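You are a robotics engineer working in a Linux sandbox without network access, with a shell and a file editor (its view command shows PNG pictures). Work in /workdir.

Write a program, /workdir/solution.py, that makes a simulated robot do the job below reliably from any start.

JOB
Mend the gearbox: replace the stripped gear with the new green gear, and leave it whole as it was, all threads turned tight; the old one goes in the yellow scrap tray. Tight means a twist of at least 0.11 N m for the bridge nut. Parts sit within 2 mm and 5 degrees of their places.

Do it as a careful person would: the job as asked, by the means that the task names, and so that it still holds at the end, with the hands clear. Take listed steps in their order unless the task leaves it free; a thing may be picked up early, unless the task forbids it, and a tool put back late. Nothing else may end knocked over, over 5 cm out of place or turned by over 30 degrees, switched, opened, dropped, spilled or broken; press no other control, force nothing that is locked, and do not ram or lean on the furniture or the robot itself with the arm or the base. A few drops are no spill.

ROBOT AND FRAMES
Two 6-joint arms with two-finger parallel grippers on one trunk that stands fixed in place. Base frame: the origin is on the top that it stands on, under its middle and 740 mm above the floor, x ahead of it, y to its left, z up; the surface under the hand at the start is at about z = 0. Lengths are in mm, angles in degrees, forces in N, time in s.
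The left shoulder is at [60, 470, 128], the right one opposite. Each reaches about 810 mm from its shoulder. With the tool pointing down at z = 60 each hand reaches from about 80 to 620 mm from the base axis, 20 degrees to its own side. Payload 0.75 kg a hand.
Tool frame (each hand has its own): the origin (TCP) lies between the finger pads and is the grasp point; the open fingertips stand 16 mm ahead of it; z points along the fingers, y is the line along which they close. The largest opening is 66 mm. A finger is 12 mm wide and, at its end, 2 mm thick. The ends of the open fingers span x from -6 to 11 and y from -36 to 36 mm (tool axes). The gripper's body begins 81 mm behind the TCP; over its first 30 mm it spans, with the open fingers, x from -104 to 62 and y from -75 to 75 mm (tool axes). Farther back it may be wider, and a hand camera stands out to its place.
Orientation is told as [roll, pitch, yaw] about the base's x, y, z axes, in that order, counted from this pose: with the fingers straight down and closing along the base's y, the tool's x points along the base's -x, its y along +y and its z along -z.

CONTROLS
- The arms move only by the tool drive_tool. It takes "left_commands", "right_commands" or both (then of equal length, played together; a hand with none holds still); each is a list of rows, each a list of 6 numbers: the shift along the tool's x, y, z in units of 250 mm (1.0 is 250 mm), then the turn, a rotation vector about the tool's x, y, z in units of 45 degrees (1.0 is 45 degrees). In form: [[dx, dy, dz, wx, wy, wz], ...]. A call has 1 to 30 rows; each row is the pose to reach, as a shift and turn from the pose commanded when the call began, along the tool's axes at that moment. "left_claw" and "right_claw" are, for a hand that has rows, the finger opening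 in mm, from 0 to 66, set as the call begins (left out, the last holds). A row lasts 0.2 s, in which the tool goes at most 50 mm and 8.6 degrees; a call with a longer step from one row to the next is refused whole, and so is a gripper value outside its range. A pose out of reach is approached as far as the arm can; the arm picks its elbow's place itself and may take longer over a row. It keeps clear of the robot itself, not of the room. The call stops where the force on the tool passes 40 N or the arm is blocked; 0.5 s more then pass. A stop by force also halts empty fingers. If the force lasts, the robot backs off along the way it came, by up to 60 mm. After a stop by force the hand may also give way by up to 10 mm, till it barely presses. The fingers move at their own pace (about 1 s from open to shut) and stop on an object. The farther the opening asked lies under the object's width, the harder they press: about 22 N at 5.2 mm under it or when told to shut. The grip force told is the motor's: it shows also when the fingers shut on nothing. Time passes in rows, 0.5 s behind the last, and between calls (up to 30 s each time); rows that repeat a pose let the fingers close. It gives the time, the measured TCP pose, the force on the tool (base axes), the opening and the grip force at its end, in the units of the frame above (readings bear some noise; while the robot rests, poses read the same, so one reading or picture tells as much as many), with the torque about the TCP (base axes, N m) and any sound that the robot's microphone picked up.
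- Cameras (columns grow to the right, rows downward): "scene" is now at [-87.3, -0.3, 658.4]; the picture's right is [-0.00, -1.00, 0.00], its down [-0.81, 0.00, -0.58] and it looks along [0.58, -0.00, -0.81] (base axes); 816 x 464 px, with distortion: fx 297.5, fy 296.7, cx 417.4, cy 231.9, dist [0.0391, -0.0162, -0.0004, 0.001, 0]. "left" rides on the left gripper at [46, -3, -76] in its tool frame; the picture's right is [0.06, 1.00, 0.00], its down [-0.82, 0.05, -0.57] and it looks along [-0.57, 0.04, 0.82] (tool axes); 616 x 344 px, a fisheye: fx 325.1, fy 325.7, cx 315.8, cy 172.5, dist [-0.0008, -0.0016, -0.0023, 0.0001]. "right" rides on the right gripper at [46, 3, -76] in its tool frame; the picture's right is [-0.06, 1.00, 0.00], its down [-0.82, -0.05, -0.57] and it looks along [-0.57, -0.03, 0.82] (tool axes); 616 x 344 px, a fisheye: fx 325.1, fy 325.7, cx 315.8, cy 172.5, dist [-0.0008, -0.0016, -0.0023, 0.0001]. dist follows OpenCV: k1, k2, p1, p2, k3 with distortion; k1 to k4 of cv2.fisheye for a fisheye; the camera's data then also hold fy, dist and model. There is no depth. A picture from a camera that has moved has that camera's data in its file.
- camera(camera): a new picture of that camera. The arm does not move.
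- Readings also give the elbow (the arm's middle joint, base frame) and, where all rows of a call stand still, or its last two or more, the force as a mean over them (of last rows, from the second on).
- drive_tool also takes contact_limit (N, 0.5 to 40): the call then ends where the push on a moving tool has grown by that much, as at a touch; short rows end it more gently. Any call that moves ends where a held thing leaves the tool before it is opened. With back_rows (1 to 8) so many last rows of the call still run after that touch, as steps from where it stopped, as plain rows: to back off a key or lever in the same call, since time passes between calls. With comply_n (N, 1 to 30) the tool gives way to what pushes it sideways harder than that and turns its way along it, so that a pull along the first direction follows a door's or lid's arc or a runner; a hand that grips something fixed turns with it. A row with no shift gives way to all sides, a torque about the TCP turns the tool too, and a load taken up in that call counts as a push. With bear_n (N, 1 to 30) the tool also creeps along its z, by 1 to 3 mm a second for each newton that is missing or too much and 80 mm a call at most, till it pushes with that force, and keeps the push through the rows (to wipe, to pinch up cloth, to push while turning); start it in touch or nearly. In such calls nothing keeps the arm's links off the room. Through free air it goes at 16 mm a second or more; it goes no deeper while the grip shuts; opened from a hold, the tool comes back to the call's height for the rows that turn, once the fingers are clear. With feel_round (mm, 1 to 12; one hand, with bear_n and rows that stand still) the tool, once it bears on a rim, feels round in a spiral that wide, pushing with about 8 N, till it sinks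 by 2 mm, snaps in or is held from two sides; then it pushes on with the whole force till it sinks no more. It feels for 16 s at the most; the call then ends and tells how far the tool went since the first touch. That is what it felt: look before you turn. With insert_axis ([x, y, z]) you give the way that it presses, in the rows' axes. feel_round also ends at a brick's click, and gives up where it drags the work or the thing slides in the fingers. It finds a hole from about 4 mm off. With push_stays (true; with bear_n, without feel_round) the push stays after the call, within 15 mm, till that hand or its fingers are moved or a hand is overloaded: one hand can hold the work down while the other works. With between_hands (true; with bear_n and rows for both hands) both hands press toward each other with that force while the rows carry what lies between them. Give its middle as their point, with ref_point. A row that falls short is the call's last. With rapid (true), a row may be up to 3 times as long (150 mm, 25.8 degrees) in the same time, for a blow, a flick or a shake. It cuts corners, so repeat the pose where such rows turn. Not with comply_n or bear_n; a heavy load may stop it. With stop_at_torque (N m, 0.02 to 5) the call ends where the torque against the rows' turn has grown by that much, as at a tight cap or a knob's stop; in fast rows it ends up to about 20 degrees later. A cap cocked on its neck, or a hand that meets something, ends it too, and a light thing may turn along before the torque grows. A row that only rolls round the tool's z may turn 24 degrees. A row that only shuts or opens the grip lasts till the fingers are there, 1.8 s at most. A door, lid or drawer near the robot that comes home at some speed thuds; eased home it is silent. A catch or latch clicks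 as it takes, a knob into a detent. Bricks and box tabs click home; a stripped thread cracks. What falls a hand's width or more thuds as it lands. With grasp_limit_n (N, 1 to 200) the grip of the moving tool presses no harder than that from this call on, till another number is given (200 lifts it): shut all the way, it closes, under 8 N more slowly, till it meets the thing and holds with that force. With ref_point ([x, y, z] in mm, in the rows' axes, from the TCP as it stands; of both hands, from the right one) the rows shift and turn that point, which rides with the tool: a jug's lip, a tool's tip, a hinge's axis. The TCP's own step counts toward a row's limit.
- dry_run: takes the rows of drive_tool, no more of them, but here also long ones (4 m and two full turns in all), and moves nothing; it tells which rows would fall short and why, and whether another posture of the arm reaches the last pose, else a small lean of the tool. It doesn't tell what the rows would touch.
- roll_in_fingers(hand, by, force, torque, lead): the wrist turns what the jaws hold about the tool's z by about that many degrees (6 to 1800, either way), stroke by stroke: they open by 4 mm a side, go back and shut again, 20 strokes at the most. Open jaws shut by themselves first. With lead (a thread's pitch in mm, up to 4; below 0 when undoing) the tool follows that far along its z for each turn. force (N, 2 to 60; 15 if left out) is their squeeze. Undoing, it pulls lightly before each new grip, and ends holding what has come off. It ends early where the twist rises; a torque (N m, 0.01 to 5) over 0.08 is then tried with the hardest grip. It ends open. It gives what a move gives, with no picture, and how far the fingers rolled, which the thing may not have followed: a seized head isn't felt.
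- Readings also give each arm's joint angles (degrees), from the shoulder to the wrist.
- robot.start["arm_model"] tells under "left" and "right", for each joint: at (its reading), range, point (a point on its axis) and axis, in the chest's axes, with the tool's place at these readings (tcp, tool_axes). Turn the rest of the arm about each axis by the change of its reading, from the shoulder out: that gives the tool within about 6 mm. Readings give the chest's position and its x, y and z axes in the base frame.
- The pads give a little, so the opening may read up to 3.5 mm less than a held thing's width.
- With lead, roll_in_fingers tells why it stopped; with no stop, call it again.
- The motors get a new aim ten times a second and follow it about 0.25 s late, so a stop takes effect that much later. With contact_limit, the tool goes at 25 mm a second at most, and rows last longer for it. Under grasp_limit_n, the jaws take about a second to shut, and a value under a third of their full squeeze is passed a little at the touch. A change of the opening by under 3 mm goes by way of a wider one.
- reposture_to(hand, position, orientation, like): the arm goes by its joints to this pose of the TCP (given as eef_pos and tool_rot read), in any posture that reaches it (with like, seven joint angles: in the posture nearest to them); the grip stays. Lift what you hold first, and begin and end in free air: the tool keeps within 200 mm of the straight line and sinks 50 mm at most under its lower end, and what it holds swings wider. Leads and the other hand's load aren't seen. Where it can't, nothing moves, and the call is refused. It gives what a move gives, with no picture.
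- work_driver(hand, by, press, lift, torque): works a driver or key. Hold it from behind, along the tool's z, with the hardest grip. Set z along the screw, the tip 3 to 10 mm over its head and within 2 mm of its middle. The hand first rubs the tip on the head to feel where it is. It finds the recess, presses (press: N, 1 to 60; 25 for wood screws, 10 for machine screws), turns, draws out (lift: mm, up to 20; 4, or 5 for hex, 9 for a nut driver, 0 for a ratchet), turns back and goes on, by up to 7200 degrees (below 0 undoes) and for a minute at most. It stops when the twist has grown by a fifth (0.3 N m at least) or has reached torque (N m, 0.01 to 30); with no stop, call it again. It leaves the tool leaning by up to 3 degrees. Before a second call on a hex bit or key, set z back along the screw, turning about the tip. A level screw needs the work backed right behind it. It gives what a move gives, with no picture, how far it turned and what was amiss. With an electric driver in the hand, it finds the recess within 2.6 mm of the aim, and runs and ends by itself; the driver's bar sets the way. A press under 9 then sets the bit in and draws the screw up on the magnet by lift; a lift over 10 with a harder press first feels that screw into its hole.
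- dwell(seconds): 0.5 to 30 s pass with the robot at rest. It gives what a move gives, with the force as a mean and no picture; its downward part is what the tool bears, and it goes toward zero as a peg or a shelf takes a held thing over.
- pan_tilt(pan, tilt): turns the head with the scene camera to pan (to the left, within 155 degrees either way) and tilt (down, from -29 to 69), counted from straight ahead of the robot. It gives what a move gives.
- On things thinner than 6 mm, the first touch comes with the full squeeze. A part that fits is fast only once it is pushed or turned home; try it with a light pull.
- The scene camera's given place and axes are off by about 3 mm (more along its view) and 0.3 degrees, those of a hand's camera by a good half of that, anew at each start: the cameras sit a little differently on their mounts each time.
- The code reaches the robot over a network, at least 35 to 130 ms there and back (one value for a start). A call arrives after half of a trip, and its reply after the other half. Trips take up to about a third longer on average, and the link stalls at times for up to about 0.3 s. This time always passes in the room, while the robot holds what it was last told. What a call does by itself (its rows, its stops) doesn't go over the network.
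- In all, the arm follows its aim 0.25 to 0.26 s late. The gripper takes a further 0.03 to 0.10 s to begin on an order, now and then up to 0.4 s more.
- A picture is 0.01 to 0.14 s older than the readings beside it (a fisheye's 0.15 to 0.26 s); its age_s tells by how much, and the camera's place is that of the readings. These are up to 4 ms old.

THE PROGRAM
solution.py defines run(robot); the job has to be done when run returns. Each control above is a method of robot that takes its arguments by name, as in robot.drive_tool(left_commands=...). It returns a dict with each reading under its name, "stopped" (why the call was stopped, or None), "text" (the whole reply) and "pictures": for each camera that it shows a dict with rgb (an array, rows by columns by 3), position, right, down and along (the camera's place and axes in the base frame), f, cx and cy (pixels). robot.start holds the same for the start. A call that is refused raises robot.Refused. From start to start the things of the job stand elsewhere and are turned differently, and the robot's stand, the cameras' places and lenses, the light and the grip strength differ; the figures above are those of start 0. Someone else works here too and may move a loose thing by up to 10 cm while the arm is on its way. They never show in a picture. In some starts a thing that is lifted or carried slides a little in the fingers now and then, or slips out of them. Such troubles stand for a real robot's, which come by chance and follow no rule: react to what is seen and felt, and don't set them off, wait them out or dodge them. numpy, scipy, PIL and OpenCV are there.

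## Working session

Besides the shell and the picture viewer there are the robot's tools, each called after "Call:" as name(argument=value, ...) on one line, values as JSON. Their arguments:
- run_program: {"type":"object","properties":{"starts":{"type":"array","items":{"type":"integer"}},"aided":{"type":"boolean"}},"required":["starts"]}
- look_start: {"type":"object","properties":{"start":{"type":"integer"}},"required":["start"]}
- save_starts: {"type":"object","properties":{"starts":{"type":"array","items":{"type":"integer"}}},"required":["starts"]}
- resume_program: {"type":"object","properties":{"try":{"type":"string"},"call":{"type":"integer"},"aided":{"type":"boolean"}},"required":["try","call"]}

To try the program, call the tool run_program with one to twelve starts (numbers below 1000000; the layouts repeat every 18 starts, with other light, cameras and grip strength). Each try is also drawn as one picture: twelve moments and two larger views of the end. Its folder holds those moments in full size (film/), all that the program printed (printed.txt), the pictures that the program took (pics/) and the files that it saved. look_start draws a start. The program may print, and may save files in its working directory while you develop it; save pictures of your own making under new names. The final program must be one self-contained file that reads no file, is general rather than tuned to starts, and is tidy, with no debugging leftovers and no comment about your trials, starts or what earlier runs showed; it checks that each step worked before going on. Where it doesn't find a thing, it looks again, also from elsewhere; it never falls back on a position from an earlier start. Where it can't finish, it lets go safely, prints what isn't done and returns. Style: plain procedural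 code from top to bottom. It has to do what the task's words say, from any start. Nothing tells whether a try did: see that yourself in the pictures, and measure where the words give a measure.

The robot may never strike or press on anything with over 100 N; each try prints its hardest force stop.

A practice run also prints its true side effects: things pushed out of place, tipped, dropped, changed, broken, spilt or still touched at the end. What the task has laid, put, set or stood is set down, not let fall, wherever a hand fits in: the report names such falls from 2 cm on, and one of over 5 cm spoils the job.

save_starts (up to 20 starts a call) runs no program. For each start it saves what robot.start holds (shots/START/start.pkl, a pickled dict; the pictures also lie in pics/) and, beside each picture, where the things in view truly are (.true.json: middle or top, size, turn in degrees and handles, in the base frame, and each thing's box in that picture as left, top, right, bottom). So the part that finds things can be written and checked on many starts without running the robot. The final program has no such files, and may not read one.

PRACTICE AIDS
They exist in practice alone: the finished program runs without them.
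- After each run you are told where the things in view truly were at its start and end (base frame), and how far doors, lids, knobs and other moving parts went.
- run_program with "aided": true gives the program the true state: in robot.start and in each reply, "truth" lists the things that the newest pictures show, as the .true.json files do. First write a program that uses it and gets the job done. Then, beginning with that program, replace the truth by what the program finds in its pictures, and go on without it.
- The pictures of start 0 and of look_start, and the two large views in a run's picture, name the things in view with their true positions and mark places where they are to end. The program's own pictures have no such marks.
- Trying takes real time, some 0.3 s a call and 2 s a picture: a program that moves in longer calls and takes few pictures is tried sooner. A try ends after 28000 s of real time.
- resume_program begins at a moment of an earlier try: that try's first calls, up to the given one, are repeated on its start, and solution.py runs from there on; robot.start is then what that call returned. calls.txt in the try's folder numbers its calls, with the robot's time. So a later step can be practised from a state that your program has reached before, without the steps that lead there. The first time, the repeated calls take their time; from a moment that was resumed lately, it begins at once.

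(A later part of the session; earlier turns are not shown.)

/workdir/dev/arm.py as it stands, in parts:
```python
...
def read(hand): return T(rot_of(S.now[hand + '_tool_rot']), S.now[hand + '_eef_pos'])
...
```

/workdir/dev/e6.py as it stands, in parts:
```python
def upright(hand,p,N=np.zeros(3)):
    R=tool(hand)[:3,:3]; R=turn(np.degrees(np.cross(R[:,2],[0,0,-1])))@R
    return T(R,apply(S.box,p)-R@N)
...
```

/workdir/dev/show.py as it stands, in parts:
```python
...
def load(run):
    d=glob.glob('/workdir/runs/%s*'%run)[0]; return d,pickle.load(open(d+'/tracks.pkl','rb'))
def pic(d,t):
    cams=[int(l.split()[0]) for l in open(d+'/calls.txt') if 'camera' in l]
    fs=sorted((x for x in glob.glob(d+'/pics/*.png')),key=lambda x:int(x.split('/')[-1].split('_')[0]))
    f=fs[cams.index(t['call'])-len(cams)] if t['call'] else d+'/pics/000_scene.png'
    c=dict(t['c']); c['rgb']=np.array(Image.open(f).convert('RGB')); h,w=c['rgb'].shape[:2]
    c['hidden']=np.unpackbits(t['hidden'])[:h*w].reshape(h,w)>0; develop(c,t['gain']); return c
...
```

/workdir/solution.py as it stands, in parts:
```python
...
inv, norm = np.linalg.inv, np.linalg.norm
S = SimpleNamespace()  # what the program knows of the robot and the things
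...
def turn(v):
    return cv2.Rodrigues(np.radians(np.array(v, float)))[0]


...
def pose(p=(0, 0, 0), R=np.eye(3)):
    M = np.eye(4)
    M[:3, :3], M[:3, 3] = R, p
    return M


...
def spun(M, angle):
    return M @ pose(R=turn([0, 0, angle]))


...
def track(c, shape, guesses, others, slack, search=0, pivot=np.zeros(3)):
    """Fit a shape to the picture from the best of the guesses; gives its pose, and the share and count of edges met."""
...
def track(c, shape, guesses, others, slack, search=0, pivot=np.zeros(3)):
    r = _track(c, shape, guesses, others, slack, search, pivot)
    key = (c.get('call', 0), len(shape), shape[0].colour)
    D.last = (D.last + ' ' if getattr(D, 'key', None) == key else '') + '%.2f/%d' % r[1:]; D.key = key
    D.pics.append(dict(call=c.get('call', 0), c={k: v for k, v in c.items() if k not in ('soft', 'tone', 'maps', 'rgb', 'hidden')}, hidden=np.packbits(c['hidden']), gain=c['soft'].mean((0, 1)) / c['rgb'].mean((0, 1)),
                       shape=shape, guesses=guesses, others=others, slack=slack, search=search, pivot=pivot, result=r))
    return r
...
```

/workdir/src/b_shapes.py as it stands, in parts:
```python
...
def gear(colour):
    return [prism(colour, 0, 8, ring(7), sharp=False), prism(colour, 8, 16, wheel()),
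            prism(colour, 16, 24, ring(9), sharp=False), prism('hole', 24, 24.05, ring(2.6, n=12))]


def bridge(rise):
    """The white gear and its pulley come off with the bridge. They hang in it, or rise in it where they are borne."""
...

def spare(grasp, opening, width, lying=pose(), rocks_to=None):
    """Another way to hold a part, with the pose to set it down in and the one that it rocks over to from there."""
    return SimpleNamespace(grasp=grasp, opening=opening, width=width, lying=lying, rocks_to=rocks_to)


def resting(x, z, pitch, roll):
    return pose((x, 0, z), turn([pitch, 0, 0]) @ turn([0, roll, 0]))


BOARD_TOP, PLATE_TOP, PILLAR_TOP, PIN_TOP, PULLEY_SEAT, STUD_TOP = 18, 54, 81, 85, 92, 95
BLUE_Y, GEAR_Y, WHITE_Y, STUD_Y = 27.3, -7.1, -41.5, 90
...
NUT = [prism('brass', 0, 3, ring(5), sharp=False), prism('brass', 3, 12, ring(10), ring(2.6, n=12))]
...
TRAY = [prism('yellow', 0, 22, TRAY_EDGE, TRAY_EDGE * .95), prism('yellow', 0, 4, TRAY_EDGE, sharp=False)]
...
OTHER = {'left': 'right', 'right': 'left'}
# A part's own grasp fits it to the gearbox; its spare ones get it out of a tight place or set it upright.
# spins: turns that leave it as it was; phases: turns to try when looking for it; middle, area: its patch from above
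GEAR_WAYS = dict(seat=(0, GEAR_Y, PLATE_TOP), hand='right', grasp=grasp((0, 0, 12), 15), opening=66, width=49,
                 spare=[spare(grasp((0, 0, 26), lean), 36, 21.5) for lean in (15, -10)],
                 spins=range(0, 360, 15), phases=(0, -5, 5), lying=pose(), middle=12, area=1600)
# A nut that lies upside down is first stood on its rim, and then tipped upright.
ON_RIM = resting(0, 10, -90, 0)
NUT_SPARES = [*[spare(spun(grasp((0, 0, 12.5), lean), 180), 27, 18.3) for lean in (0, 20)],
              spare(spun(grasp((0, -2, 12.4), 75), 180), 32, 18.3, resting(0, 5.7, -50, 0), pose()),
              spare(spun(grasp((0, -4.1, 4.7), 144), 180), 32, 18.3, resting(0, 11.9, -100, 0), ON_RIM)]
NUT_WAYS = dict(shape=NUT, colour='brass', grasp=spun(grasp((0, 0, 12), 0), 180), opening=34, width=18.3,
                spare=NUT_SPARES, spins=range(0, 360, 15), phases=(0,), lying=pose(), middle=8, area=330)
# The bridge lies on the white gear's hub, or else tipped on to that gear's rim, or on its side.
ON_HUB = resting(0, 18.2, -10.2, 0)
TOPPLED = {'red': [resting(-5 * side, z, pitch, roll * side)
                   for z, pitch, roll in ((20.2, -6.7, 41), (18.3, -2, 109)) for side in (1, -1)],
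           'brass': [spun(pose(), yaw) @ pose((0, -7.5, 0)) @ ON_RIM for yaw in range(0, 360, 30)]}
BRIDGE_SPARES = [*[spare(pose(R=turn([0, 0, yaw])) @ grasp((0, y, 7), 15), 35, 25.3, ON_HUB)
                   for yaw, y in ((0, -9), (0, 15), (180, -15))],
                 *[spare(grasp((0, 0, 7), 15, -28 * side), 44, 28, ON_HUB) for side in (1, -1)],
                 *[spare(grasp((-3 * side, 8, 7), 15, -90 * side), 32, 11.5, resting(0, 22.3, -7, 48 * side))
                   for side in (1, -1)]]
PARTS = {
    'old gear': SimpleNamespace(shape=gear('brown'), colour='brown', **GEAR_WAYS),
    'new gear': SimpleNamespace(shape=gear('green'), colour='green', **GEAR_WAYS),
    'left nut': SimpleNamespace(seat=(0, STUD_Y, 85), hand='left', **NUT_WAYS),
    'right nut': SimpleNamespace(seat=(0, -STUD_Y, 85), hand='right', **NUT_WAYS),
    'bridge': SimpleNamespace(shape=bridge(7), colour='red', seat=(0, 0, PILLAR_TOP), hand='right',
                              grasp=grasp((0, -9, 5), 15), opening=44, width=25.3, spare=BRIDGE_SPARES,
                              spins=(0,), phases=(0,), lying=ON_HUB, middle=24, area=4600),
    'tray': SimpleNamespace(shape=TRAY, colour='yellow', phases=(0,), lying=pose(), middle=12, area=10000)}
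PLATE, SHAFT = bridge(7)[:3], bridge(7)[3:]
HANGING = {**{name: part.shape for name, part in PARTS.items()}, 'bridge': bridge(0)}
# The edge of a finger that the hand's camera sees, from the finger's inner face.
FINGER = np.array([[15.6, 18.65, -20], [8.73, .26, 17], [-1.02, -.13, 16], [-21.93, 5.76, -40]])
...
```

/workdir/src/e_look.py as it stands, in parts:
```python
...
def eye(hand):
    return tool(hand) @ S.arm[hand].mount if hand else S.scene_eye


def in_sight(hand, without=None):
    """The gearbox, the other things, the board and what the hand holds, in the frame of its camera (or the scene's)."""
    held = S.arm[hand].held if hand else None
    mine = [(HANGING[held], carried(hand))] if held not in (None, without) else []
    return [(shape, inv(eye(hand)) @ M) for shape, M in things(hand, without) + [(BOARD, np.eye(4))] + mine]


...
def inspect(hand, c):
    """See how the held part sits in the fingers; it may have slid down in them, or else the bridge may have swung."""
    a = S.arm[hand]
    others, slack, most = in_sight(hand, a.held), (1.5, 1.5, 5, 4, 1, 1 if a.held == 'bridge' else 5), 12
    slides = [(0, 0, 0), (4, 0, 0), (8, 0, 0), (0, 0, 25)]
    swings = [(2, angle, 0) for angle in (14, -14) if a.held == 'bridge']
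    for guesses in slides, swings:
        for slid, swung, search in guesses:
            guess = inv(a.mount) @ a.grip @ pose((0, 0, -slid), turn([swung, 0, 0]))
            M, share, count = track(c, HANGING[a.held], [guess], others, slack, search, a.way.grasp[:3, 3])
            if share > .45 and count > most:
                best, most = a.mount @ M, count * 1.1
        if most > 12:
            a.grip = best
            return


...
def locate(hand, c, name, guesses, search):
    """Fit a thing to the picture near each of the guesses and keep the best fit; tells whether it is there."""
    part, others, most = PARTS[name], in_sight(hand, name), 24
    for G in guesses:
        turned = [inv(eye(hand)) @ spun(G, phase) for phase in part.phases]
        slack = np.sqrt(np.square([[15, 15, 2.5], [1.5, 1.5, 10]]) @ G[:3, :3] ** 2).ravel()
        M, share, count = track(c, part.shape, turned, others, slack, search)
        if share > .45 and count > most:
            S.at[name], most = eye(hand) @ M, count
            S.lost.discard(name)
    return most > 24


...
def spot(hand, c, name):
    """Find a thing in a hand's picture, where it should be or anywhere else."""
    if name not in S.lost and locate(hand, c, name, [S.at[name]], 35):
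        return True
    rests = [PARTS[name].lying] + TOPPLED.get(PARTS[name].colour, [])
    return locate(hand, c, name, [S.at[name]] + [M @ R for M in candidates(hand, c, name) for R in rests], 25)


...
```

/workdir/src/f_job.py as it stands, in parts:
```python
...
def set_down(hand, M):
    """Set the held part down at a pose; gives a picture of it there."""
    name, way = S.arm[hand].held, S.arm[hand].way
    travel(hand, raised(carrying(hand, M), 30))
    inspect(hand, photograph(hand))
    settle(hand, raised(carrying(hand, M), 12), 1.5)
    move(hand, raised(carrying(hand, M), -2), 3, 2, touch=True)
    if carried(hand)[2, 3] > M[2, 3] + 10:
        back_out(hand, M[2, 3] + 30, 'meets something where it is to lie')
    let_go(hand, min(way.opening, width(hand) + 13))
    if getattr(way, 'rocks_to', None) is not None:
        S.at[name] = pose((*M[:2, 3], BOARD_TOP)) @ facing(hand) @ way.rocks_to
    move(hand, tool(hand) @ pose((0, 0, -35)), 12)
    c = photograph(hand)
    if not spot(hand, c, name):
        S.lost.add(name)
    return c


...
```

```bash
cd /workdir; cut -c1-210 runs/057_start243/trace.txt | sed -n 44,110p; grep -n "spin" runs/057_start243/trace.txt | cut -c1-160 | tail -9
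```

```text
 668  922s  > rest right
 668  922s  > rest right
 668  922s  > pick left left nut
 671  928s   travel left 32.0 -> [-85.1  89.6  81.3] tilt[  0.2 -15.4] yaw -88.9 F[-2.3  5.9  0. ] Mz -0.07 w 31.6
 672  928s   locate left left nut 35.0 -> True 0.67/33 [-90.5 101.8  25.7][  -1.   127.  -126.7]
 675  932s   settle left 1.5 -> [-89.5  86.9  58.7] tilt[  0.1 -15. ] yaw -89.1 F[ 2.6 -5.9  0. ] Mz 0.07 w 31.6
 676  932s   locate left left nut 15.0 -> True 0.60/31 [-90.7 101.4  25.7][  -2.6  126.2 -126. ]
 679  935s   settle left 1.0 -> [-90.1  87.8  52.3] tilt[  0.6 -15.2] yaw -87.5 F[-0.6  0.8 -2.4] Mz 0.02 w 31.6
 681  937s   locate left left nut 8.0 -> False 0.37/19 [-90.7 101.4  25.7][  -2.6  126.2 -126. ]
 684  940s   settle left 1.2 3.0 -> [-89.   87.7  35.3] tilt[  0.6 -15.1] yaw -87.6 F[ 2.3 -5.2 -0.5] Mz -0.04 w 31.6
 685  941s    fingers left 0.0 -> [-89.1  87.9  35.3] tilt[  0.6 -15.1] yaw -87.6 F[ 1.3 -0.4 -0.4] Mz 0.02 w 17.7
 685  941s   take left left nut -> [-89.1  87.9  35.3] tilt[  0.6 -15.1] yaw -87.6 F[ 1.3 -0.4 -0.4] Mz 0.02 w 17.7 held [-90.7 101.4  25.7][  -2.6  126.2 -126. ]
 687  943s   TRUE bridge nut [-86, 98, 48] y1 t91
 687  943s   inspect left -> 0.71/12 0.05/1 0.12/4 0.59/10 off [-1.   1.3 -0.3 -0.1 -0.1  0. ]
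 687  943s  > set_down left
 690  947s   travel left -> [-88.6  94.   73.8] tilt[ 0.3 25.2] yaw -90.3 F[ 2.4 -4.3 -0.4] Mz 0.01 w 17.7 held [-89.6  98.1  57.7][ -0.1 -75.4 163. ]
 691  947s   TRUE bridge nut [-84, 97, 62] y-16 t50
 691  947s   inspect left -> 0.67/10 0.20/3 0.24/8 0.62/10 off [-1.   1.3 -0.3 -0.1 -0.1  0. ]
 693  950s   settle left 1.5 -> [-86.2  95.1  52.6] tilt[-0.2 25.2] yaw -90.2 F[0.2 0.1 1.6] Mz 0.03 w 17.9 held [-87.2  99.2  36.5][ -0.4 -75.7 163.3]
 694  952s   touch [-85.9  95.2  38.8] tilt[-0.3 25.1] yaw -89.8 F[ 0.  -1.2  1.4] Mz 0.04 w 17.9 held [-86.9  99.3  22.7][   0.1   75.7 -163. ]
 695  953s    fingers left 30.9 -> [-86.2  95.9  38.4] tilt[-0.1 24.9] yaw -89.9 F[-1.3  0.3 -0.7] Mz -0.01 w 30.8
 695  953s   let_go left 30.9 -> [-86.2  95.9  38.4] tilt[-0.1 24.9] yaw -89.9 F[-1.3  0.3 -0.7] Mz -0.01 w 30.8
 697  954s   TRUE bridge nut [-82, 106, 24] y-24 t0; bridge nut [0, -89, 91] y36 t0
 697  954s   locate left left nut 35.0 -> True 0.98/57 [-85.5 105.2  17.2][  0.   -0.2 179. ]
 697  954s  > rest right
 697  954s  > pick left left nut
 700  958s   travel left 34.0 -> [-83.5 107.2  83.4] tilt[ 0.1 -0.6] yaw -90.7 F[-2.5  4.8 -0.9] Mz -0.01 w 33.8
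 701  958s   locate left left nut 35.0 -> True 0.82/47 [-83.1 106.3  17.6][  0.   -0.2 179.6]
 703  960s   settle left 1.5 -> [-82.8 105.2  61.5] tilt[-0.1  0.1] yaw -90.5 F[ 0.1 -0.4  1.6] Mz 0.01 w 33.8
 704  960s   locate left left nut 15.0 -> True 0.86/49 [-82.5 106.4  18.3][  0.   -0.2 178.9]
 704  960s   hub_shows left -> False
 708  965s   settle left 1.0 -> [-81.2 106.7  53.5] tilt[ 0.  -0.1] yaw -90.9 F[ 1.7 -1.3 -2.3] Mz 0.01 w 33.8
 710  966s   locate left left nut 8.0 -> True 0.86/48 [-82.2 105.7  18.5][ -0.1  -0.2 178.6]
 713  970s   settle left 1.2 3.0 -> [-82.5 104.9  39.9] tilt[ 0.1 -0.1] yaw -91.4 F[ 1.4 -4.  -1.2] Mz 0.03 w 33.8
 714  971s    fingers left 0.0 -> [-82.4 105.4  39.7] tilt[ 0.  -0.2] yaw -91.5 F[0.6 0.2 0.1] Mz 0.00 w 17.7
 714  971s   take left left nut -> [-82.4 105.4  39.7] tilt[ 0.  -0.2] yaw -91.5 F[0.6 0.2 0.1] Mz 0.00 w 17.7 held [-82.2 105.7  18.5][ -0.1  -0.2 178.6]
 716  972s   TRUE bridge nut [-82, 110, 45] y-26 t1
 716  972s   inspect left -> 1.00/29 1.00/29 1.00/29 1.00/29 off [ 0.1 -0.7  0.3 -1.1 -0.  -0.1]
 716  972s  > approach left
 716  972s   > steady right
 718  979s   travel right 42.0 -> [  -5.3 -118.6  123.2] tilt[  0.9 -49.1] yaw 89.6 F[0.6 0.5 2. ] Mz 0.00 w 41.7
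 719  979s    TRUE bridge nut [-82, 109, 48] y-26 t1
 719  979s    sight right -> True 0.82/202 err [-10.2  -3.7 -11.4  -3.4  -1.2   3.1]
 719  979s   watch right -> 
 726  987s   settle right 2.0 -> [  0.5 -92.3 112. ] tilt[ -0.2 -49.8] yaw 89.9 F[ 0.5 -0.1 -3.1] Mz -0.03 w 41.7
 727  988s   settle right 2.0 -> [ -1.6 -92.5  82.3] tilt[ -0.2 -50.2] yaw 90.5 F[1.2 0.6 1.7] Mz 0.06 w 41.7
 728  988s    TRUE bridge nut [-81, 108, 50] y-26 t0; bridge nut [0, -89, 91] y36 t0
 728  988s    sight right -> True 0.72/112 err [-12.6  -3.6  -9.9  -3.1  -1.1   3.6]
 728  988s   watch right -> 
 730  990s   settle right 1.2 -> [ -1.1 -92.3  79.6] tilt[  0.1 -50.1] yaw 89.8 F[-2.3 -1.2  0.9] Mz -0.06 w 41.7
 731  993s   touch [ -1.6 -88.5  71.3] tilt[ -0.6 -51.4] yaw 90.3 F[ 1.6 -0.3  9.2] Mz 0.03 w 41.7
 734  997s   travel left -> [  0.1  89.7 131.6] tilt[ 0.1 -0.8] yaw -90.0 F[0.  0.  1.9] Mz 0.04 w 17.7 held [  0.2  89.3 110.3][  -0.1   -0.4 -179.9]
 735  997s    TRUE bridge nut [2, 90, 116] y-23 t1
 735  997s    inspect left -> 0.92/22 0.64/16 0.44/11 0.96/24 off [ 0.  -0.4 -0.3 -0.8 -0.  -0.1]
 735  997s    sight left -> True 0.73/89 err [-1.3 -3.8 -2.2  3.7 -3.7 -1.9]
 735  997s   watch left -> held [  1.   90.2 110.8][   0.1   -0.1 -179.8]
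 737  999s  settle left 1.2 -> [ -0.8  89.7 121.3] tilt[ 0.1 -0.9] yaw -90.3 F[ 1.2 -1.7  2. ] Mz 0.03 w 17.7 held [ -0.8  89.5 100.6][  0.2  -0.1 179.8]
 738  999s   TRUE bridge nut [1, 90, 106] y-23 t1
 738  999s   inspect left -> 0.72/21 0.55/16 0.40/12 0.72/21 off [ 0.2 -0.1 -0.7 -0.4 -0.  -0. ]
 738  999s   sight left -> True 0.67/56 err [-1.3 -3.8 -2.4  3.7 -3.7 -2. ]
 738  999s  watch left -> held [  0.9  90.7 100.9][  0.   -0.6 179.7]
 742 1004s  settle left -> [  0.4  91.3 120.8] tilt[ 0.1 -0.8] yaw -89.9 F[-4.1  5.8 -2. ] Mz -0.02 w 17.7 held [  0.6  91.4 100.5][  -0.2    0.5 -179.9]
 742 1004s  > feel_in left 95.3 6.0
 743 1006s    touch [ -1.5  89.4 111. ] tilt[ 0.1 -0.4] yaw -90.0 F[ 2.  -1.8  7.6] Mz 0.04 w 17.7 held [-1.3 89.4 90.7][   0.    -0.1 -180. ]
 743 1006s   lower left 89.3 -0.3 0.6 -> 90.73 [ -1.5  89.4 111. ] tilt[ 0.1 -0.4] yaw -90.0 F[ 2.  -1.8  7.6] Mz 0.04 w 17.7 held [-1.3 89.4 90.7][   0.    -0.1 -180. ]
 744 1008s   touch [ -1.4  89.5 110.9] tilt[ 0.1 -0.4] yaw -90.6 F[-2.9  4.5  6.2] Mz 0.00 w 17.7 held [-1.2 89.5 90.6][  0.1   0.  179.4]
 744 1008s  lower left 86.0 -> 90.63 [ -1.4  89.5 110.9] tilt[ 0.1 -0.4] yaw -90.6 F[-2.9  4.5  6.2] Mz 0.00 w 17.7 held [-1.2 89.5 90.6][  0.1   0.  179.4]
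168: 822 1133s  spin -2.5 [ -2.9  89.8 106.7] tilt[ 0.2 -0.2] yaw -27.3 F[-1.7  2.1 -0.6] Mz 0.26 w 17.9
169: 823 1134s  spin -2.5 [ -3.1  89.9 106.8] tilt[ 0.2 -0.3] yaw -29.6 F[-1.9  1.9  0.9] Mz 0.26 w 17.9
170: 824 1135s  spin -2.5 [ -3.3  90.  106.8] tilt[ 0.3 -0.3] yaw -32.1 F[-3.   2.  -0.9] Mz 0.26 w 18.0
171: 825 1136s  spin -2.5 [ -3.5  90.1 107.1] tilt[ 0.3 -0.4] yaw -34.5 F[-3.5  4.1  0. ] Mz 0.23 w 18.0
172: 826 1137s  spin -2.5 [ -3.7  90.2 107.1] tilt[ 0.4 -0.5] yaw -37.1 F[-2.   2.2  0.8] Mz 0.19 w 18.2
173: 827 1138s  spin -2.5 [ -3.9  90.3 107. ] tilt[ 0.3 -0.5] yaw -39.5 F[-2.6  4.7  0.4] Mz 0.23 w 18.4
174: 828 1140s  spin -2.5 [ -3.9  90.5 107.1] tilt[ 0.4 -0.5] yaw -42.0 F[-1.2  1.2  4.7] Mz 0.24 w 18.4
175: 829 1140s  spin -2.5 [ -4.   90.9 106.9] tilt[ 0.5 -0.6] yaw -44.6 F[-1.7  2.   4.5] Mz 0.17 w 18.4
```

```bash
cd /workdir; python3 - <<'EOF'
def sub(f, a, b):
    s=open(f).read(); assert s.count(a)==1,(f,a,s.count(a)); open(f,'w').write(s.replace(a,b))
B='src/b_shapes.py'; E='src/e_look.py'; F='src/f_job.py'
sub(B,'''def spare(grasp, opening, width, lying=pose(), rocks_to=None):
    """Another way to hold a part, with the pose to set it down in and the one that it rocks over to from there."""
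    return SimpleNamespace(grasp=grasp, opening=opening, width=width, lying=lying, rocks_to=rocks_to)
''','''def spare(grasp, opening, width, lying=pose(), **more):
    """Another way to hold a part, with the pose to set it down in."""
    return SimpleNamespace(grasp=grasp, opening=opening, width=width, lying=lying, **more)
''')
s=open(B).read()
i=s.index("# A part's own grasp fits it"); j=s.index("PLATE, SHAFT = ")
s=s[:i]+'''# A part's own grasp fits it to the gearbox; its spare ones get it out of a tight place or set it upright.
# spins: turns that leave it as it was; phases: turns to try when looking for it; middle, area: its patch from above;
# lying: how it rests on the board; toppled: how else it may rest after a fall
GEAR_WAYS = dict(seat=(0, GEAR_Y, PLATE_TOP), hand='right', grasp=grasp((0, 0, 12), 15), opening=66, width=49,
                 spare=[spare(grasp((0, 0, 26), lean), 36, 21.5) for lean in (15, -10)],
                 spins=range(0, 360, 15), phases=(0, -5, 5), lying=pose(), toppled=[], middle=12, area=1600)
# A nut that lies upside down is first stood on its rim, and then tipped till it rocks upright.
ON_RIM = resting(0, 10, -90, 0)
NUT_TOPPLED = [spun(pose(), yaw) @ pose((0, -7.5, 0)) @ ON_RIM for yaw in range(0, 360, 30)]
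NUT_SPARES = [*[spare(spun(grasp((0, 0, 12.5), lean), 180), 27, 18.3) for lean in (0, 20)],
              spare(spun(grasp((0, -2, 12.4), 75), 180), 32, 18.3, resting(0, 5.7, -50, 0), rocks_to=pose()),
              spare(spun(grasp((0, -4.1, 4.7), 144), 180), 32, 18.3, resting(0, 11.9, -100, 0), rocks_to=ON_RIM)]
NUT_WAYS = dict(shape=NUT, colour='brass', grasp=spun(grasp((0, 0, 12), 0), 180), opening=34, width=18.3,
                spare=NUT_SPARES, spins=range(0, 360, 15), phases=(0,), lying=pose(), toppled=NUT_TOPPLED,
                middle=8, area=330)
# The bridge lies on the white gear's hub, or else tipped on to that gear's rim, or on its side.
ON_HUB = resting(0, 18.2, -10.2, 0)
BRIDGE_TOPPLED = [resting(-5 * side, z, pitch, roll * side)
                  for z, pitch, roll in ((20.2, -6.7, 41), (18.3, -2, 109)) for side in (1, -1)]
BRIDGE_SPARES = [*[spare(pose(R=turn([0, 0, yaw])) @ grasp((0, y, 7), 15), 35, 25.3, ON_HUB)
                   for yaw, y in ((0, -9), (0, 15), (180, -15))],
                 *[spare(grasp((0, 0, 7), 15, -28 * side), 44, 28, ON_HUB) for side in (1, -1)],
                 *[spare(grasp((-3 * side, 8, 7), 15, -90 * side), 32, 11.5, resting(0, 22.3, -7, 48 * side))
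                   for side in (1, -1)]]
PARTS = {
    'old gear': SimpleNamespace(shape=gear('brown'), colour='brown', **GEAR_WAYS),
    'new gear': SimpleNamespace(shape=gear('green'), colour='green', **GEAR_WAYS),
    'left nut': SimpleNamespace(seat=(0, STUD_Y, 85), hand='left', **NUT_WAYS),
    'right nut': SimpleNamespace(seat=(0, -STUD_Y, 85), hand='right', **NUT_WAYS),
    'bridge': SimpleNamespace(shape=bridge(7), colour='red', seat=(0, 0, PILLAR_TOP), hand='right',
                              grasp=grasp((0, -9, 5), 15), opening=44, width=25.3, spare=BRIDGE_SPARES,
                              spins=(0,), phases=(0,), lying=ON_HUB, toppled=BRIDGE_TOPPLED, middle=24, area=4600),
    'tray': SimpleNamespace(shape=TRAY, colour='yellow', phases=(0,), lying=pose(), toppled=[], middle=12, area=10000)}
'''+s[j:]
open(B,'w').write(s)
sub(E,"TOPPLED.get(PARTS[name].colour, [])","PARTS[name].toppled")
sub(F,"if getattr(way, 'rocks_to', None) is not None:","if hasattr(way, 'rocks_to'):")
EOF
python3 dev/build.py clean; awk 'length>120' solution.py
cat > /tmp/t2.py <<'EOF'
import sys,re
sys.path.insert(0,'/workdir/dev')
from show import *
from multiprocessing import Pool
def best(c,t,B):
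    out=[]
    for R in [pose()]+NUT_TOPPLED:
        G=B@R; slack=np.sqrt(np.square([[15,15,2.5],[1.5,1.5,10]])@R[:3,:3]**2).ravel()
        M,s,n=track(c,NUT,[G],t['others'],slack,25); out.append((n*(s>.45),s,M))
    return out
def job(a):
    run,n,rim=a; d,T=load(run); t=max([t for t in T if t['call']==n and len(t['shape'])==2],key=lambda t:t['result'][2]); c=pic(d,t); M=t['result'][0]
    res=''
    for yaw in (0,10,20):
        B=spun(M@inv(ON_RIM)@pose((0,7.5,0)) if rim else M,yaw) if not rim or abs((inv(t['others'][-1][1])@M@inv(ON_RIM))[2,2]-1)<.1 else None
        o=best(c,t,B); k=int(np.argmax([x[0] for x in o[1:]]))+1
        res+=' | up %d rim %d'%(o[0][0],o[k][0])+(' off %.0f'%np.degrees(np.arccos((M[:3,2]@o[k][2][:3,2]).clip(-1,1))) if rim else '')
    return run,n,rim,res
if __name__=='__main__':
    J=[('056',n,1) for n in (665,669,681,694)]
    for r in ('048','050','053','055'):
        for d in sorted(glob.glob('/workdir/runs/%s_*'%r)):
            try: L=open(d+'/trace.txt').read()
            except OSError: continue
            J+=[(d.split('/')[-1],int(n),0) for n in re.findall(r'(?m)^ *(\d+) .*locate \w+ \w+ nut 25\.0 -> True',L)]
    for d in sorted(glob.glob('/workdir/runs/055_*'))[:6]:
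        J+=[(d.split('/')[-1],int(n),0) for n in re.findall(r'(?m)^ *(\d+) .*locate \w+ \w+ nut 35\.0 -> True',open(d+'/trace.txt').read())[:3]]
    for r in Pool(4).map(job,J): print(*r)
EOF
time python3 /tmp/t2.py
```

```text
056 665 1  | up 30 rim 32 off 179 | up 34 rim 26 off 5 | up 35 rim 32 off 5
056 669 1  | up 0 rim 39 off 0 | up 0 rim 30 off 5 | up 0 rim 34 off 1
056 681 1  | up 0 rim 37 off 1 | up 0 rim 37 off 2 | up 0 rim 38 off 1
056 694 1  | up 19 rim 34 off 0 | up 19 rim 34 off 2 | up 0 rim 41 off 1
048_start190 407 0  | up 48 rim 33 | up 54 rim 36 | up 54 rim 32
055_start243 131 0  | up 49 rim 48 | up 51 rim 53 | up 44 rim 54
055_start243 477 0  | up 53 rim 42 | up 52 rim 42 | up 57 rim 40
055_start243 630 0  | up 42 rim 35 | up 47 rim 31 | up 46 rim 32
055_start244 470 0  | up 48 rim 38 | up 52 rim 38 | up 55 rim 41
055_start238 100 0  | up 51 rim 15 | up 56 rim 0 | up 48 rim 16
055_start238 213 0  | up 50 rim 18 | up 54 rim 26 | up 46 rim 27
055_start238 358 0  | up 48 rim 26 | up 50 rim 27 | up 43 rim 25
055_start239 127 0  | up 52 rim 23 | up 55 rim 24 | up 53 rim 25
055_start239 236 0  | up 50 rim 25 | up 46 rim 24 | up 52 rim 25
055_start239 395 0  | up 39 rim 25 | up 49 rim 26 | up 36 rim 24
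055_start240 113 0  | up 47 rim 25 | up 48 rim 27 | up 54 rim 25
055_start240 222 0  | up 53 rim 28 | up 47 rim 23 | up 52 rim 26
055_start240 380 0  | up 46 rim 26 | up 48 rim 28 | up 44 rim 24
055_start241 110 0  | up 48 rim 31 | up 50 rim 27 | up 47 rim 26
055_start241 226 0  | up 54 rim 23 | up 49 rim 0 | up 50 rim 26
055_start241 433 0  | up 44 rim 0 | up 38 rim 25 | up 38 rim 0
055_start242 110 0  | up 49 rim 28 | up 54 rim 25 | up 52 rim 26
055_start242 215 0  | up 49 rim 0 | up 52 rim 23 | up 54 rim 0
055_start242 345 0  | up 43 rim 21 | up 44 rim 0 | up 41 rim 23
055_start243 134 0  | up 38 rim 24 | up 33 rim 23 | up 42 rim 24
055_start243 162 0  | up 42 rim 23 | up 43 rim 0 | up 51 rim 28
055_start243 273 0  | up 51 rim 27 | up 50 rim 24 | up 46 rim 26
real	0m18.826s
user	0m35.812s
sys	0m0.251s
```

```bash
cd /workdir; sed -i 's/out.append((n\*(s>.45),s,M))/out.append((s*n*(s>.45)*(n>24),s,M))/' /tmp/t2.py; python3 /tmp/t2.py | head -12; grep -h "locate .* bridge 25" runs/0[3-5]*/trace.txt | cut -c1-250 | head -20
```

```text
056 665 1  | up 16 rim 27 off 179 | up 19 rim 17 off 5 | up 20 rim 26 off 5
056 669 1  | up 0 rim 31 off 0 | up 0 rim 18 off 5 | up 0 rim 23 off 1
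056 681 1  | up 0 rim 27 off 1 | up 0 rim 27 off 2 | up 0 rim 28 off 1
056 694 1  | up 0 rim 23 off 0 | up 0 rim 23 off 2 | up 0 rim 34 off 1
048_start190 407 0  | up 46 rim 20 | up 54 rim 24 | up 54 rim 20
055_start243 131 0  | up 46 rim 40 | up 50 rim 46 | up 33 rim 48
055_start243 477 0  | up 53 rim 33 | up 52 rim 31 | up 56 rim 31
055_start243 630 0  | up 32 rim 23 | up 40 rim 20 | up 40 rim 20
055_start244 470 0  | up 44 rim 30 | up 52 rim 30 | up 52 rim 31
055_start238 100 0  | up 49 rim 0 | up 54 rim 0 | up 46 rim 0
055_start238 213 0  | up 47 rim 0 | up 51 rim 13 | up 42 rim 14
055_start238 358 0  | up 43 rim 12 | up 43 rim 14 | up 36 rim 12
 308  445s   locate right bridge 25.0 -> True 0.74/163 0.45/101 0.22/49 [ 90.5 -42.6  35.3][-10.3   0.3   1.4]
 323  480s   locate right bridge 25.0 -> True 0.78/160 0.71/144 [ 86.5 -44.6  36.5][-10.    0.4   0.7]
 312  473s   locate right bridge 25.0 -> False 0.38/78 0.17/33 [ 87.4 -43.   36.2][-10.2   0.    0. ]
 319  483s   locate right bridge 25.0 -> False 0.31/69 0.21/46 [ 87.4 -43.   36.2][-10.2   0.    0. ]
 322  486s   locate right bridge 25.0 -> False 0.36/78 0.17/37 [ 87.4 -43.   36.2][-10.2   0.    0. ]
 325  489s   locate right bridge 25.0 -> False 0.11/22 0.16/33 [ 87.4 -43.   36.2][-10.2   0.    0. ]
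 329  494s   locate right bridge 25.0 -> True 0.49/28 [ 97.4 -50.3  37.5][-10.3  -0.4  -4.1]
 333  502s   locate right bridge 25.0 -> False 0.11/14 0.11/14 0.44/48 [ 97.4 -50.3  37.5][-10.3  -0.4  -4.1]
 337  511s    locate right bridge 25.0 -> False 0.18/39 0.15/32 [ 97.4 -50.3  37.5][-10.3  -0.4  -4.1]
 344  520s    locate right bridge 25.0 -> False 0.14/32 0.21/46 [ 97.4 -50.3  37.5][-10.3  -0.4  -4.1]
 347  523s    locate right bridge 25.0 -> False 0.12/27 0.14/31 [ 97.4 -50.3  37.5][-10.3  -0.4  -4.1]
 350  526s    locate right bridge 25.0 -> False 0.12/23 0.16/35 [ 97.4 -50.3  37.5][-10.3  -0.4  -4.1]
 353  531s    locate right bridge 25.0 -> False 0.38/21 [ 97.4 -50.3  37.5][-10.3  -0.4  -4.1]
 356  534s    locate right bridge 25.0 -> True 0.50/29 [100.8 -50.2  37.7][-10.4  -0.2  -2.5]
 360  543s   locate right bridge 25.0 -> False 0.12/16 0.12/16 0.35/47 [100.8 -50.2  37.7][-10.4  -0.2  -2.5]
 364  551s    locate right bridge 25.0 -> False 0.19/43 0.15/33 [100.8 -50.2  37.7][-10.4  -0.2  -2.5]
 371  560s    locate right bridge 25.0 -> False 0.28/64 0.22/46 [100.8 -50.2  37.7][-10.4  -0.2  -2.5]
 374  563s    locate right bridge 25.0 -> False 0.30/66 0.19/41 [100.8 -50.2  37.7][-10.4  -0.2  -2.5]
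 377  567s    locate right bridge 25.0 -> False 0.15/28 0.17/36 [100.8 -50.2  37.7][-10.4  -0.2  -2.5]
 380  571s    locate right bridge 25.0 -> False 0.36/20 [100.8 -50.2  37.7][-10.4  -0.2  -2.5]
```

```bash
cd /workdir; python3 - <<'EOF'
def sub(f, a, b):
    s=open(f).read(); assert s.count(a)==1,(f,a,s.count(a)); open(f,'w').write(s.replace(a,b))
E='src/e_look.py'
sub(E,"part, others, most = PARTS[name], in_sight(hand, name), 24","part, others, best = PARTS[name], in_sight(hand, name), 0")
sub(E,'''        if share > .45 and count > most:
            S.at[name], most = eye(hand) @ M, count
            S.lost.discard(name)
    return most > 24
''','''        score = share * count * (2 + G[2, 2] ** 2)  # a thing is less likely to lie on its side
        if share > .45 and count > 24 and score > best:
            S.at[name], best = eye(hand) @ M, score
            S.lost.discard(name)
    return best > 0
''')
EOF
python3 dev/build.py clean; awk 'length>120' solution.py; python3 -m pyflakes solution.py 2>&1 | head; diff solution_051.py solution.py
```

```text
python3.13: No module named pyflakes
126,127c126,128
< def spare(grasp, opening, width, lying=pose()):
<     return SimpleNamespace(grasp=grasp, opening=opening, width=width, lying=lying)
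---
> def spare(grasp, opening, width, lying=pose(), **more):
>     """Another way to hold a part, with the pose to set it down in."""
>     return SimpleNamespace(grasp=grasp, opening=opening, width=width, lying=lying, **more)
163c164,165
< # spins: turns that leave it as it was; phases: turns to try when looking for it; middle, area: its patch from above
---
> # spins: turns that leave it as it was; phases: turns to try when looking for it; middle, area: its patch from above;
> # lying: how it rests on the board; toppled: how else it may rest after a fall
166c168,174
<                  spins=range(0, 360, 15), phases=(0, -5, 5), lying=pose(), middle=12, area=1600)
---
>                  spins=range(0, 360, 15), phases=(0, -5, 5), lying=pose(), toppled=[], middle=12, area=1600)
> # A nut that lies upside down is first stood on its rim, and then tipped till it rocks upright.
> ON_RIM = resting(0, 10, -90, 0)
> NUT_TOPPLED = [spun(pose(), yaw) @ pose((0, -7.5, 0)) @ ON_RIM for yaw in range(0, 360, 30)]
> NUT_SPARES = [*[spare(spun(grasp((0, 0, 12.5), lean), 180), 27, 18.3) for lean in (0, 20)],
>               spare(spun(grasp((0, -2, 12.4), 75), 180), 32, 18.3, resting(0, 5.7, -50, 0), rocks_to=pose()),
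>               spare(spun(grasp((0, -4.1, 4.7), 144), 180), 32, 18.3, resting(0, 11.9, -100, 0), rocks_to=ON_RIM)]
168,169c176,177
<                 spare=[spare(spun(grasp((0, 0, 12.5), lean), 180), 27, 18.3) for lean in (0, 20)],
<                 spins=range(0, 360, 15), phases=(0,), lying=pose(), middle=8, area=330)
---
>                 spare=NUT_SPARES, spins=range(0, 360, 15), phases=(0,), lying=pose(), toppled=NUT_TOPPLED,
>                 middle=8, area=330)
172,173c180,181
< TOPPLED = {'bridge': [resting(-5 * side, z, pitch, roll * side)
<                       for z, pitch, roll in ((20.2, -6.7, 41), (18.3, -2, 109)) for side in (1, -1)]}
---
> BRIDGE_TOPPLED = [resting(-5 * side, z, pitch, roll * side)
>                   for z, pitch, roll in ((20.2, -6.7, 41), (18.3, -2, 109)) for side in (1, -1)]
186,187c194,195
<                               spins=(0,), phases=(0,), lying=ON_HUB, middle=24, area=4600),
<     'tray': SimpleNamespace(shape=TRAY, colour='yellow', phases=(0,), lying=pose(), middle=12, area=10000)}
---
>                               spins=(0,), phases=(0,), lying=ON_HUB, toppled=BRIDGE_TOPPLED, middle=24, area=4600),
>     'tray': SimpleNamespace(shape=TRAY, colour='yellow', phases=(0,), lying=pose(), toppled=[], middle=12, area=10000)}
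847c855
<     part, others, most = PARTS[name], in_sight(hand, name), 24
---
>     part, others, best = PARTS[name], in_sight(hand, name), 0
852,853c860,862
<         if share > .45 and count > most:
<             S.at[name], most = eye(hand) @ M, count
---
>         score = share * count * (2 + G[2, 2] ** 2)  # a thing is less likely to lie on its side
>         if share > .45 and count > 24 and score > best:
>             S.at[name], best = eye(hand) @ M, score
855c864
<     return most > 24
---
>     return best > 0
876c885
<     rests = [PARTS[name].lying] + TOPPLED.get(name, [])
---
>     rests = [PARTS[name].lying] + PARTS[name].toppled
879a889,897
> def hub_shows(hand, c, M):
>     """Whether a nut that seems to stand at M has its hub on top, which shows as a dark ring there."""
>     M = inv(eye(hand)) @ M
>     radii, turns = np.meshgrid(np.arange(2, 8.6, .5), np.arctan2(*inv(M)[1::-1, 3]) + np.linspace(-.6, .6, 9))
>     points = np.stack([radii * np.cos(turns), radii * np.sin(turns), np.full_like(radii, 12)], -1)
>     light = sample(c['tone'], project(c, apply(M, points)))[..., 0].mean(0)
>     return max(min(light[:i + 1].max(), light[i:].max()) - light[i] for i in range(len(light))) > .35
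> 
> 
958c976
<         level = abs(G[2, 1]) < .55 or S.arm[hand].held == name
---
>         level = G[2, 2] < -.65 and (abs(G[2, 1]) < .55 or S.arm[hand].held == name)
962c980
<             ranked.append((awry / 12 + abs(q[5] - angles(hand)[5]) / 40 - min(room, 12), angle))
---
>             ranked.append((awry / 12 + abs(q[5] - angles(hand)[5]) / 40 + 50 * abs(G[2, 1]) - min(room, 12), angle))
966,967c984,985
< def free_spot(hand, wish, taker):
<     """The place on the board nearest to the wish where the held part is out of the way and the taker can grasp it."""
---
> def free_spot(hand, taker):
>     """A handy place on the board where the held part is out of the way and the taker can grasp it."""
969a988
>     wish = (88, -40) if name == 'bridge' else (-88, 140 * SIDE[hand] if hand == taker else -S.box[1, 3])
973c992
<             P = pose((*place, BOARD_TOP))
---
>             P = pose((*place, BOARD_TOP)) @ facing(part.hand if name == 'bridge' else hand)
1012c1031
<         elif norm(gap(M, S.at[name]) * [1, 1, 1, 0, 0, 1]) < 15:
---
>         elif norm(gap(M, S.at[name])) < 15:
1014c1033,1034
<             if locate(hand, photograph(hand), name, [S.at[name]], 15):
---
>             c = photograph(hand)
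>             if locate(hand, c, name, [S.at[name]], 15):
1017a1038,1040
>     if 'nut' in name and S.at[name][2, 2] > .9 and hub_shows(hand, c, S.at[name]):
>         S.at[name] = S.at[name] @ pose((0, 0, 15), turn([180, 0, 0]))
>         raise Setback('the %s lies upside down' % name)
1020c1043
<     if not locate(hand, photograph(hand), name, [S.at[name]], 8):
---
>     if not locate(hand, photograph(hand), name, [S.at[name]], 8) and way is PARTS[name]:
1045a1069,1070
>     if hasattr(way, 'rocks_to'):
>         S.at[name] = pose((*M[:2, 3], BOARD_TOP)) @ facing(hand) @ way.rocks_to
1053c1078
< def park(hand, wish, taker):
---
> def park(hand, taker):
1055c1080
<     M = free_spot(hand, wish, taker)
---
>     M = free_spot(hand, taker)
1067c1092
<                 park(h, (-88, -S.box[1, 3]), hand)
---
>                 park(h, hand)
1240,1241c1265
<     wish = {'bridge': (88, -40), 'old gear': (-88, -S.box[1, 3])}.get(name, (-88, 140 * SIDE[hand]))
<     park(hand, wish, 'left' if name == 'old gear' else hand)
---
>     park(hand, 'left' if name == 'old gear' else hand)
1318c1342
<             if lower(hand, 102.5, *offset) < 107:
---
>             if lower(hand, 101.5, *offset) < 107:
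1436c1460
<                     park(hand, (-88, 60 * SIDE[hand]), hand)
---
>                     park(hand, hand)
```

```bash
cd /workdir; cp -r src src_058; cp solution.py solution_058.py; tail -5 solution.py
```

```text
    for i, (_, *step) in enumerate(STEPS):
        if not succeeds(*step):
            print('Not done:', ', '.join(words for words, *_ in STEPS[i:]))
            break
    clear_away()
```

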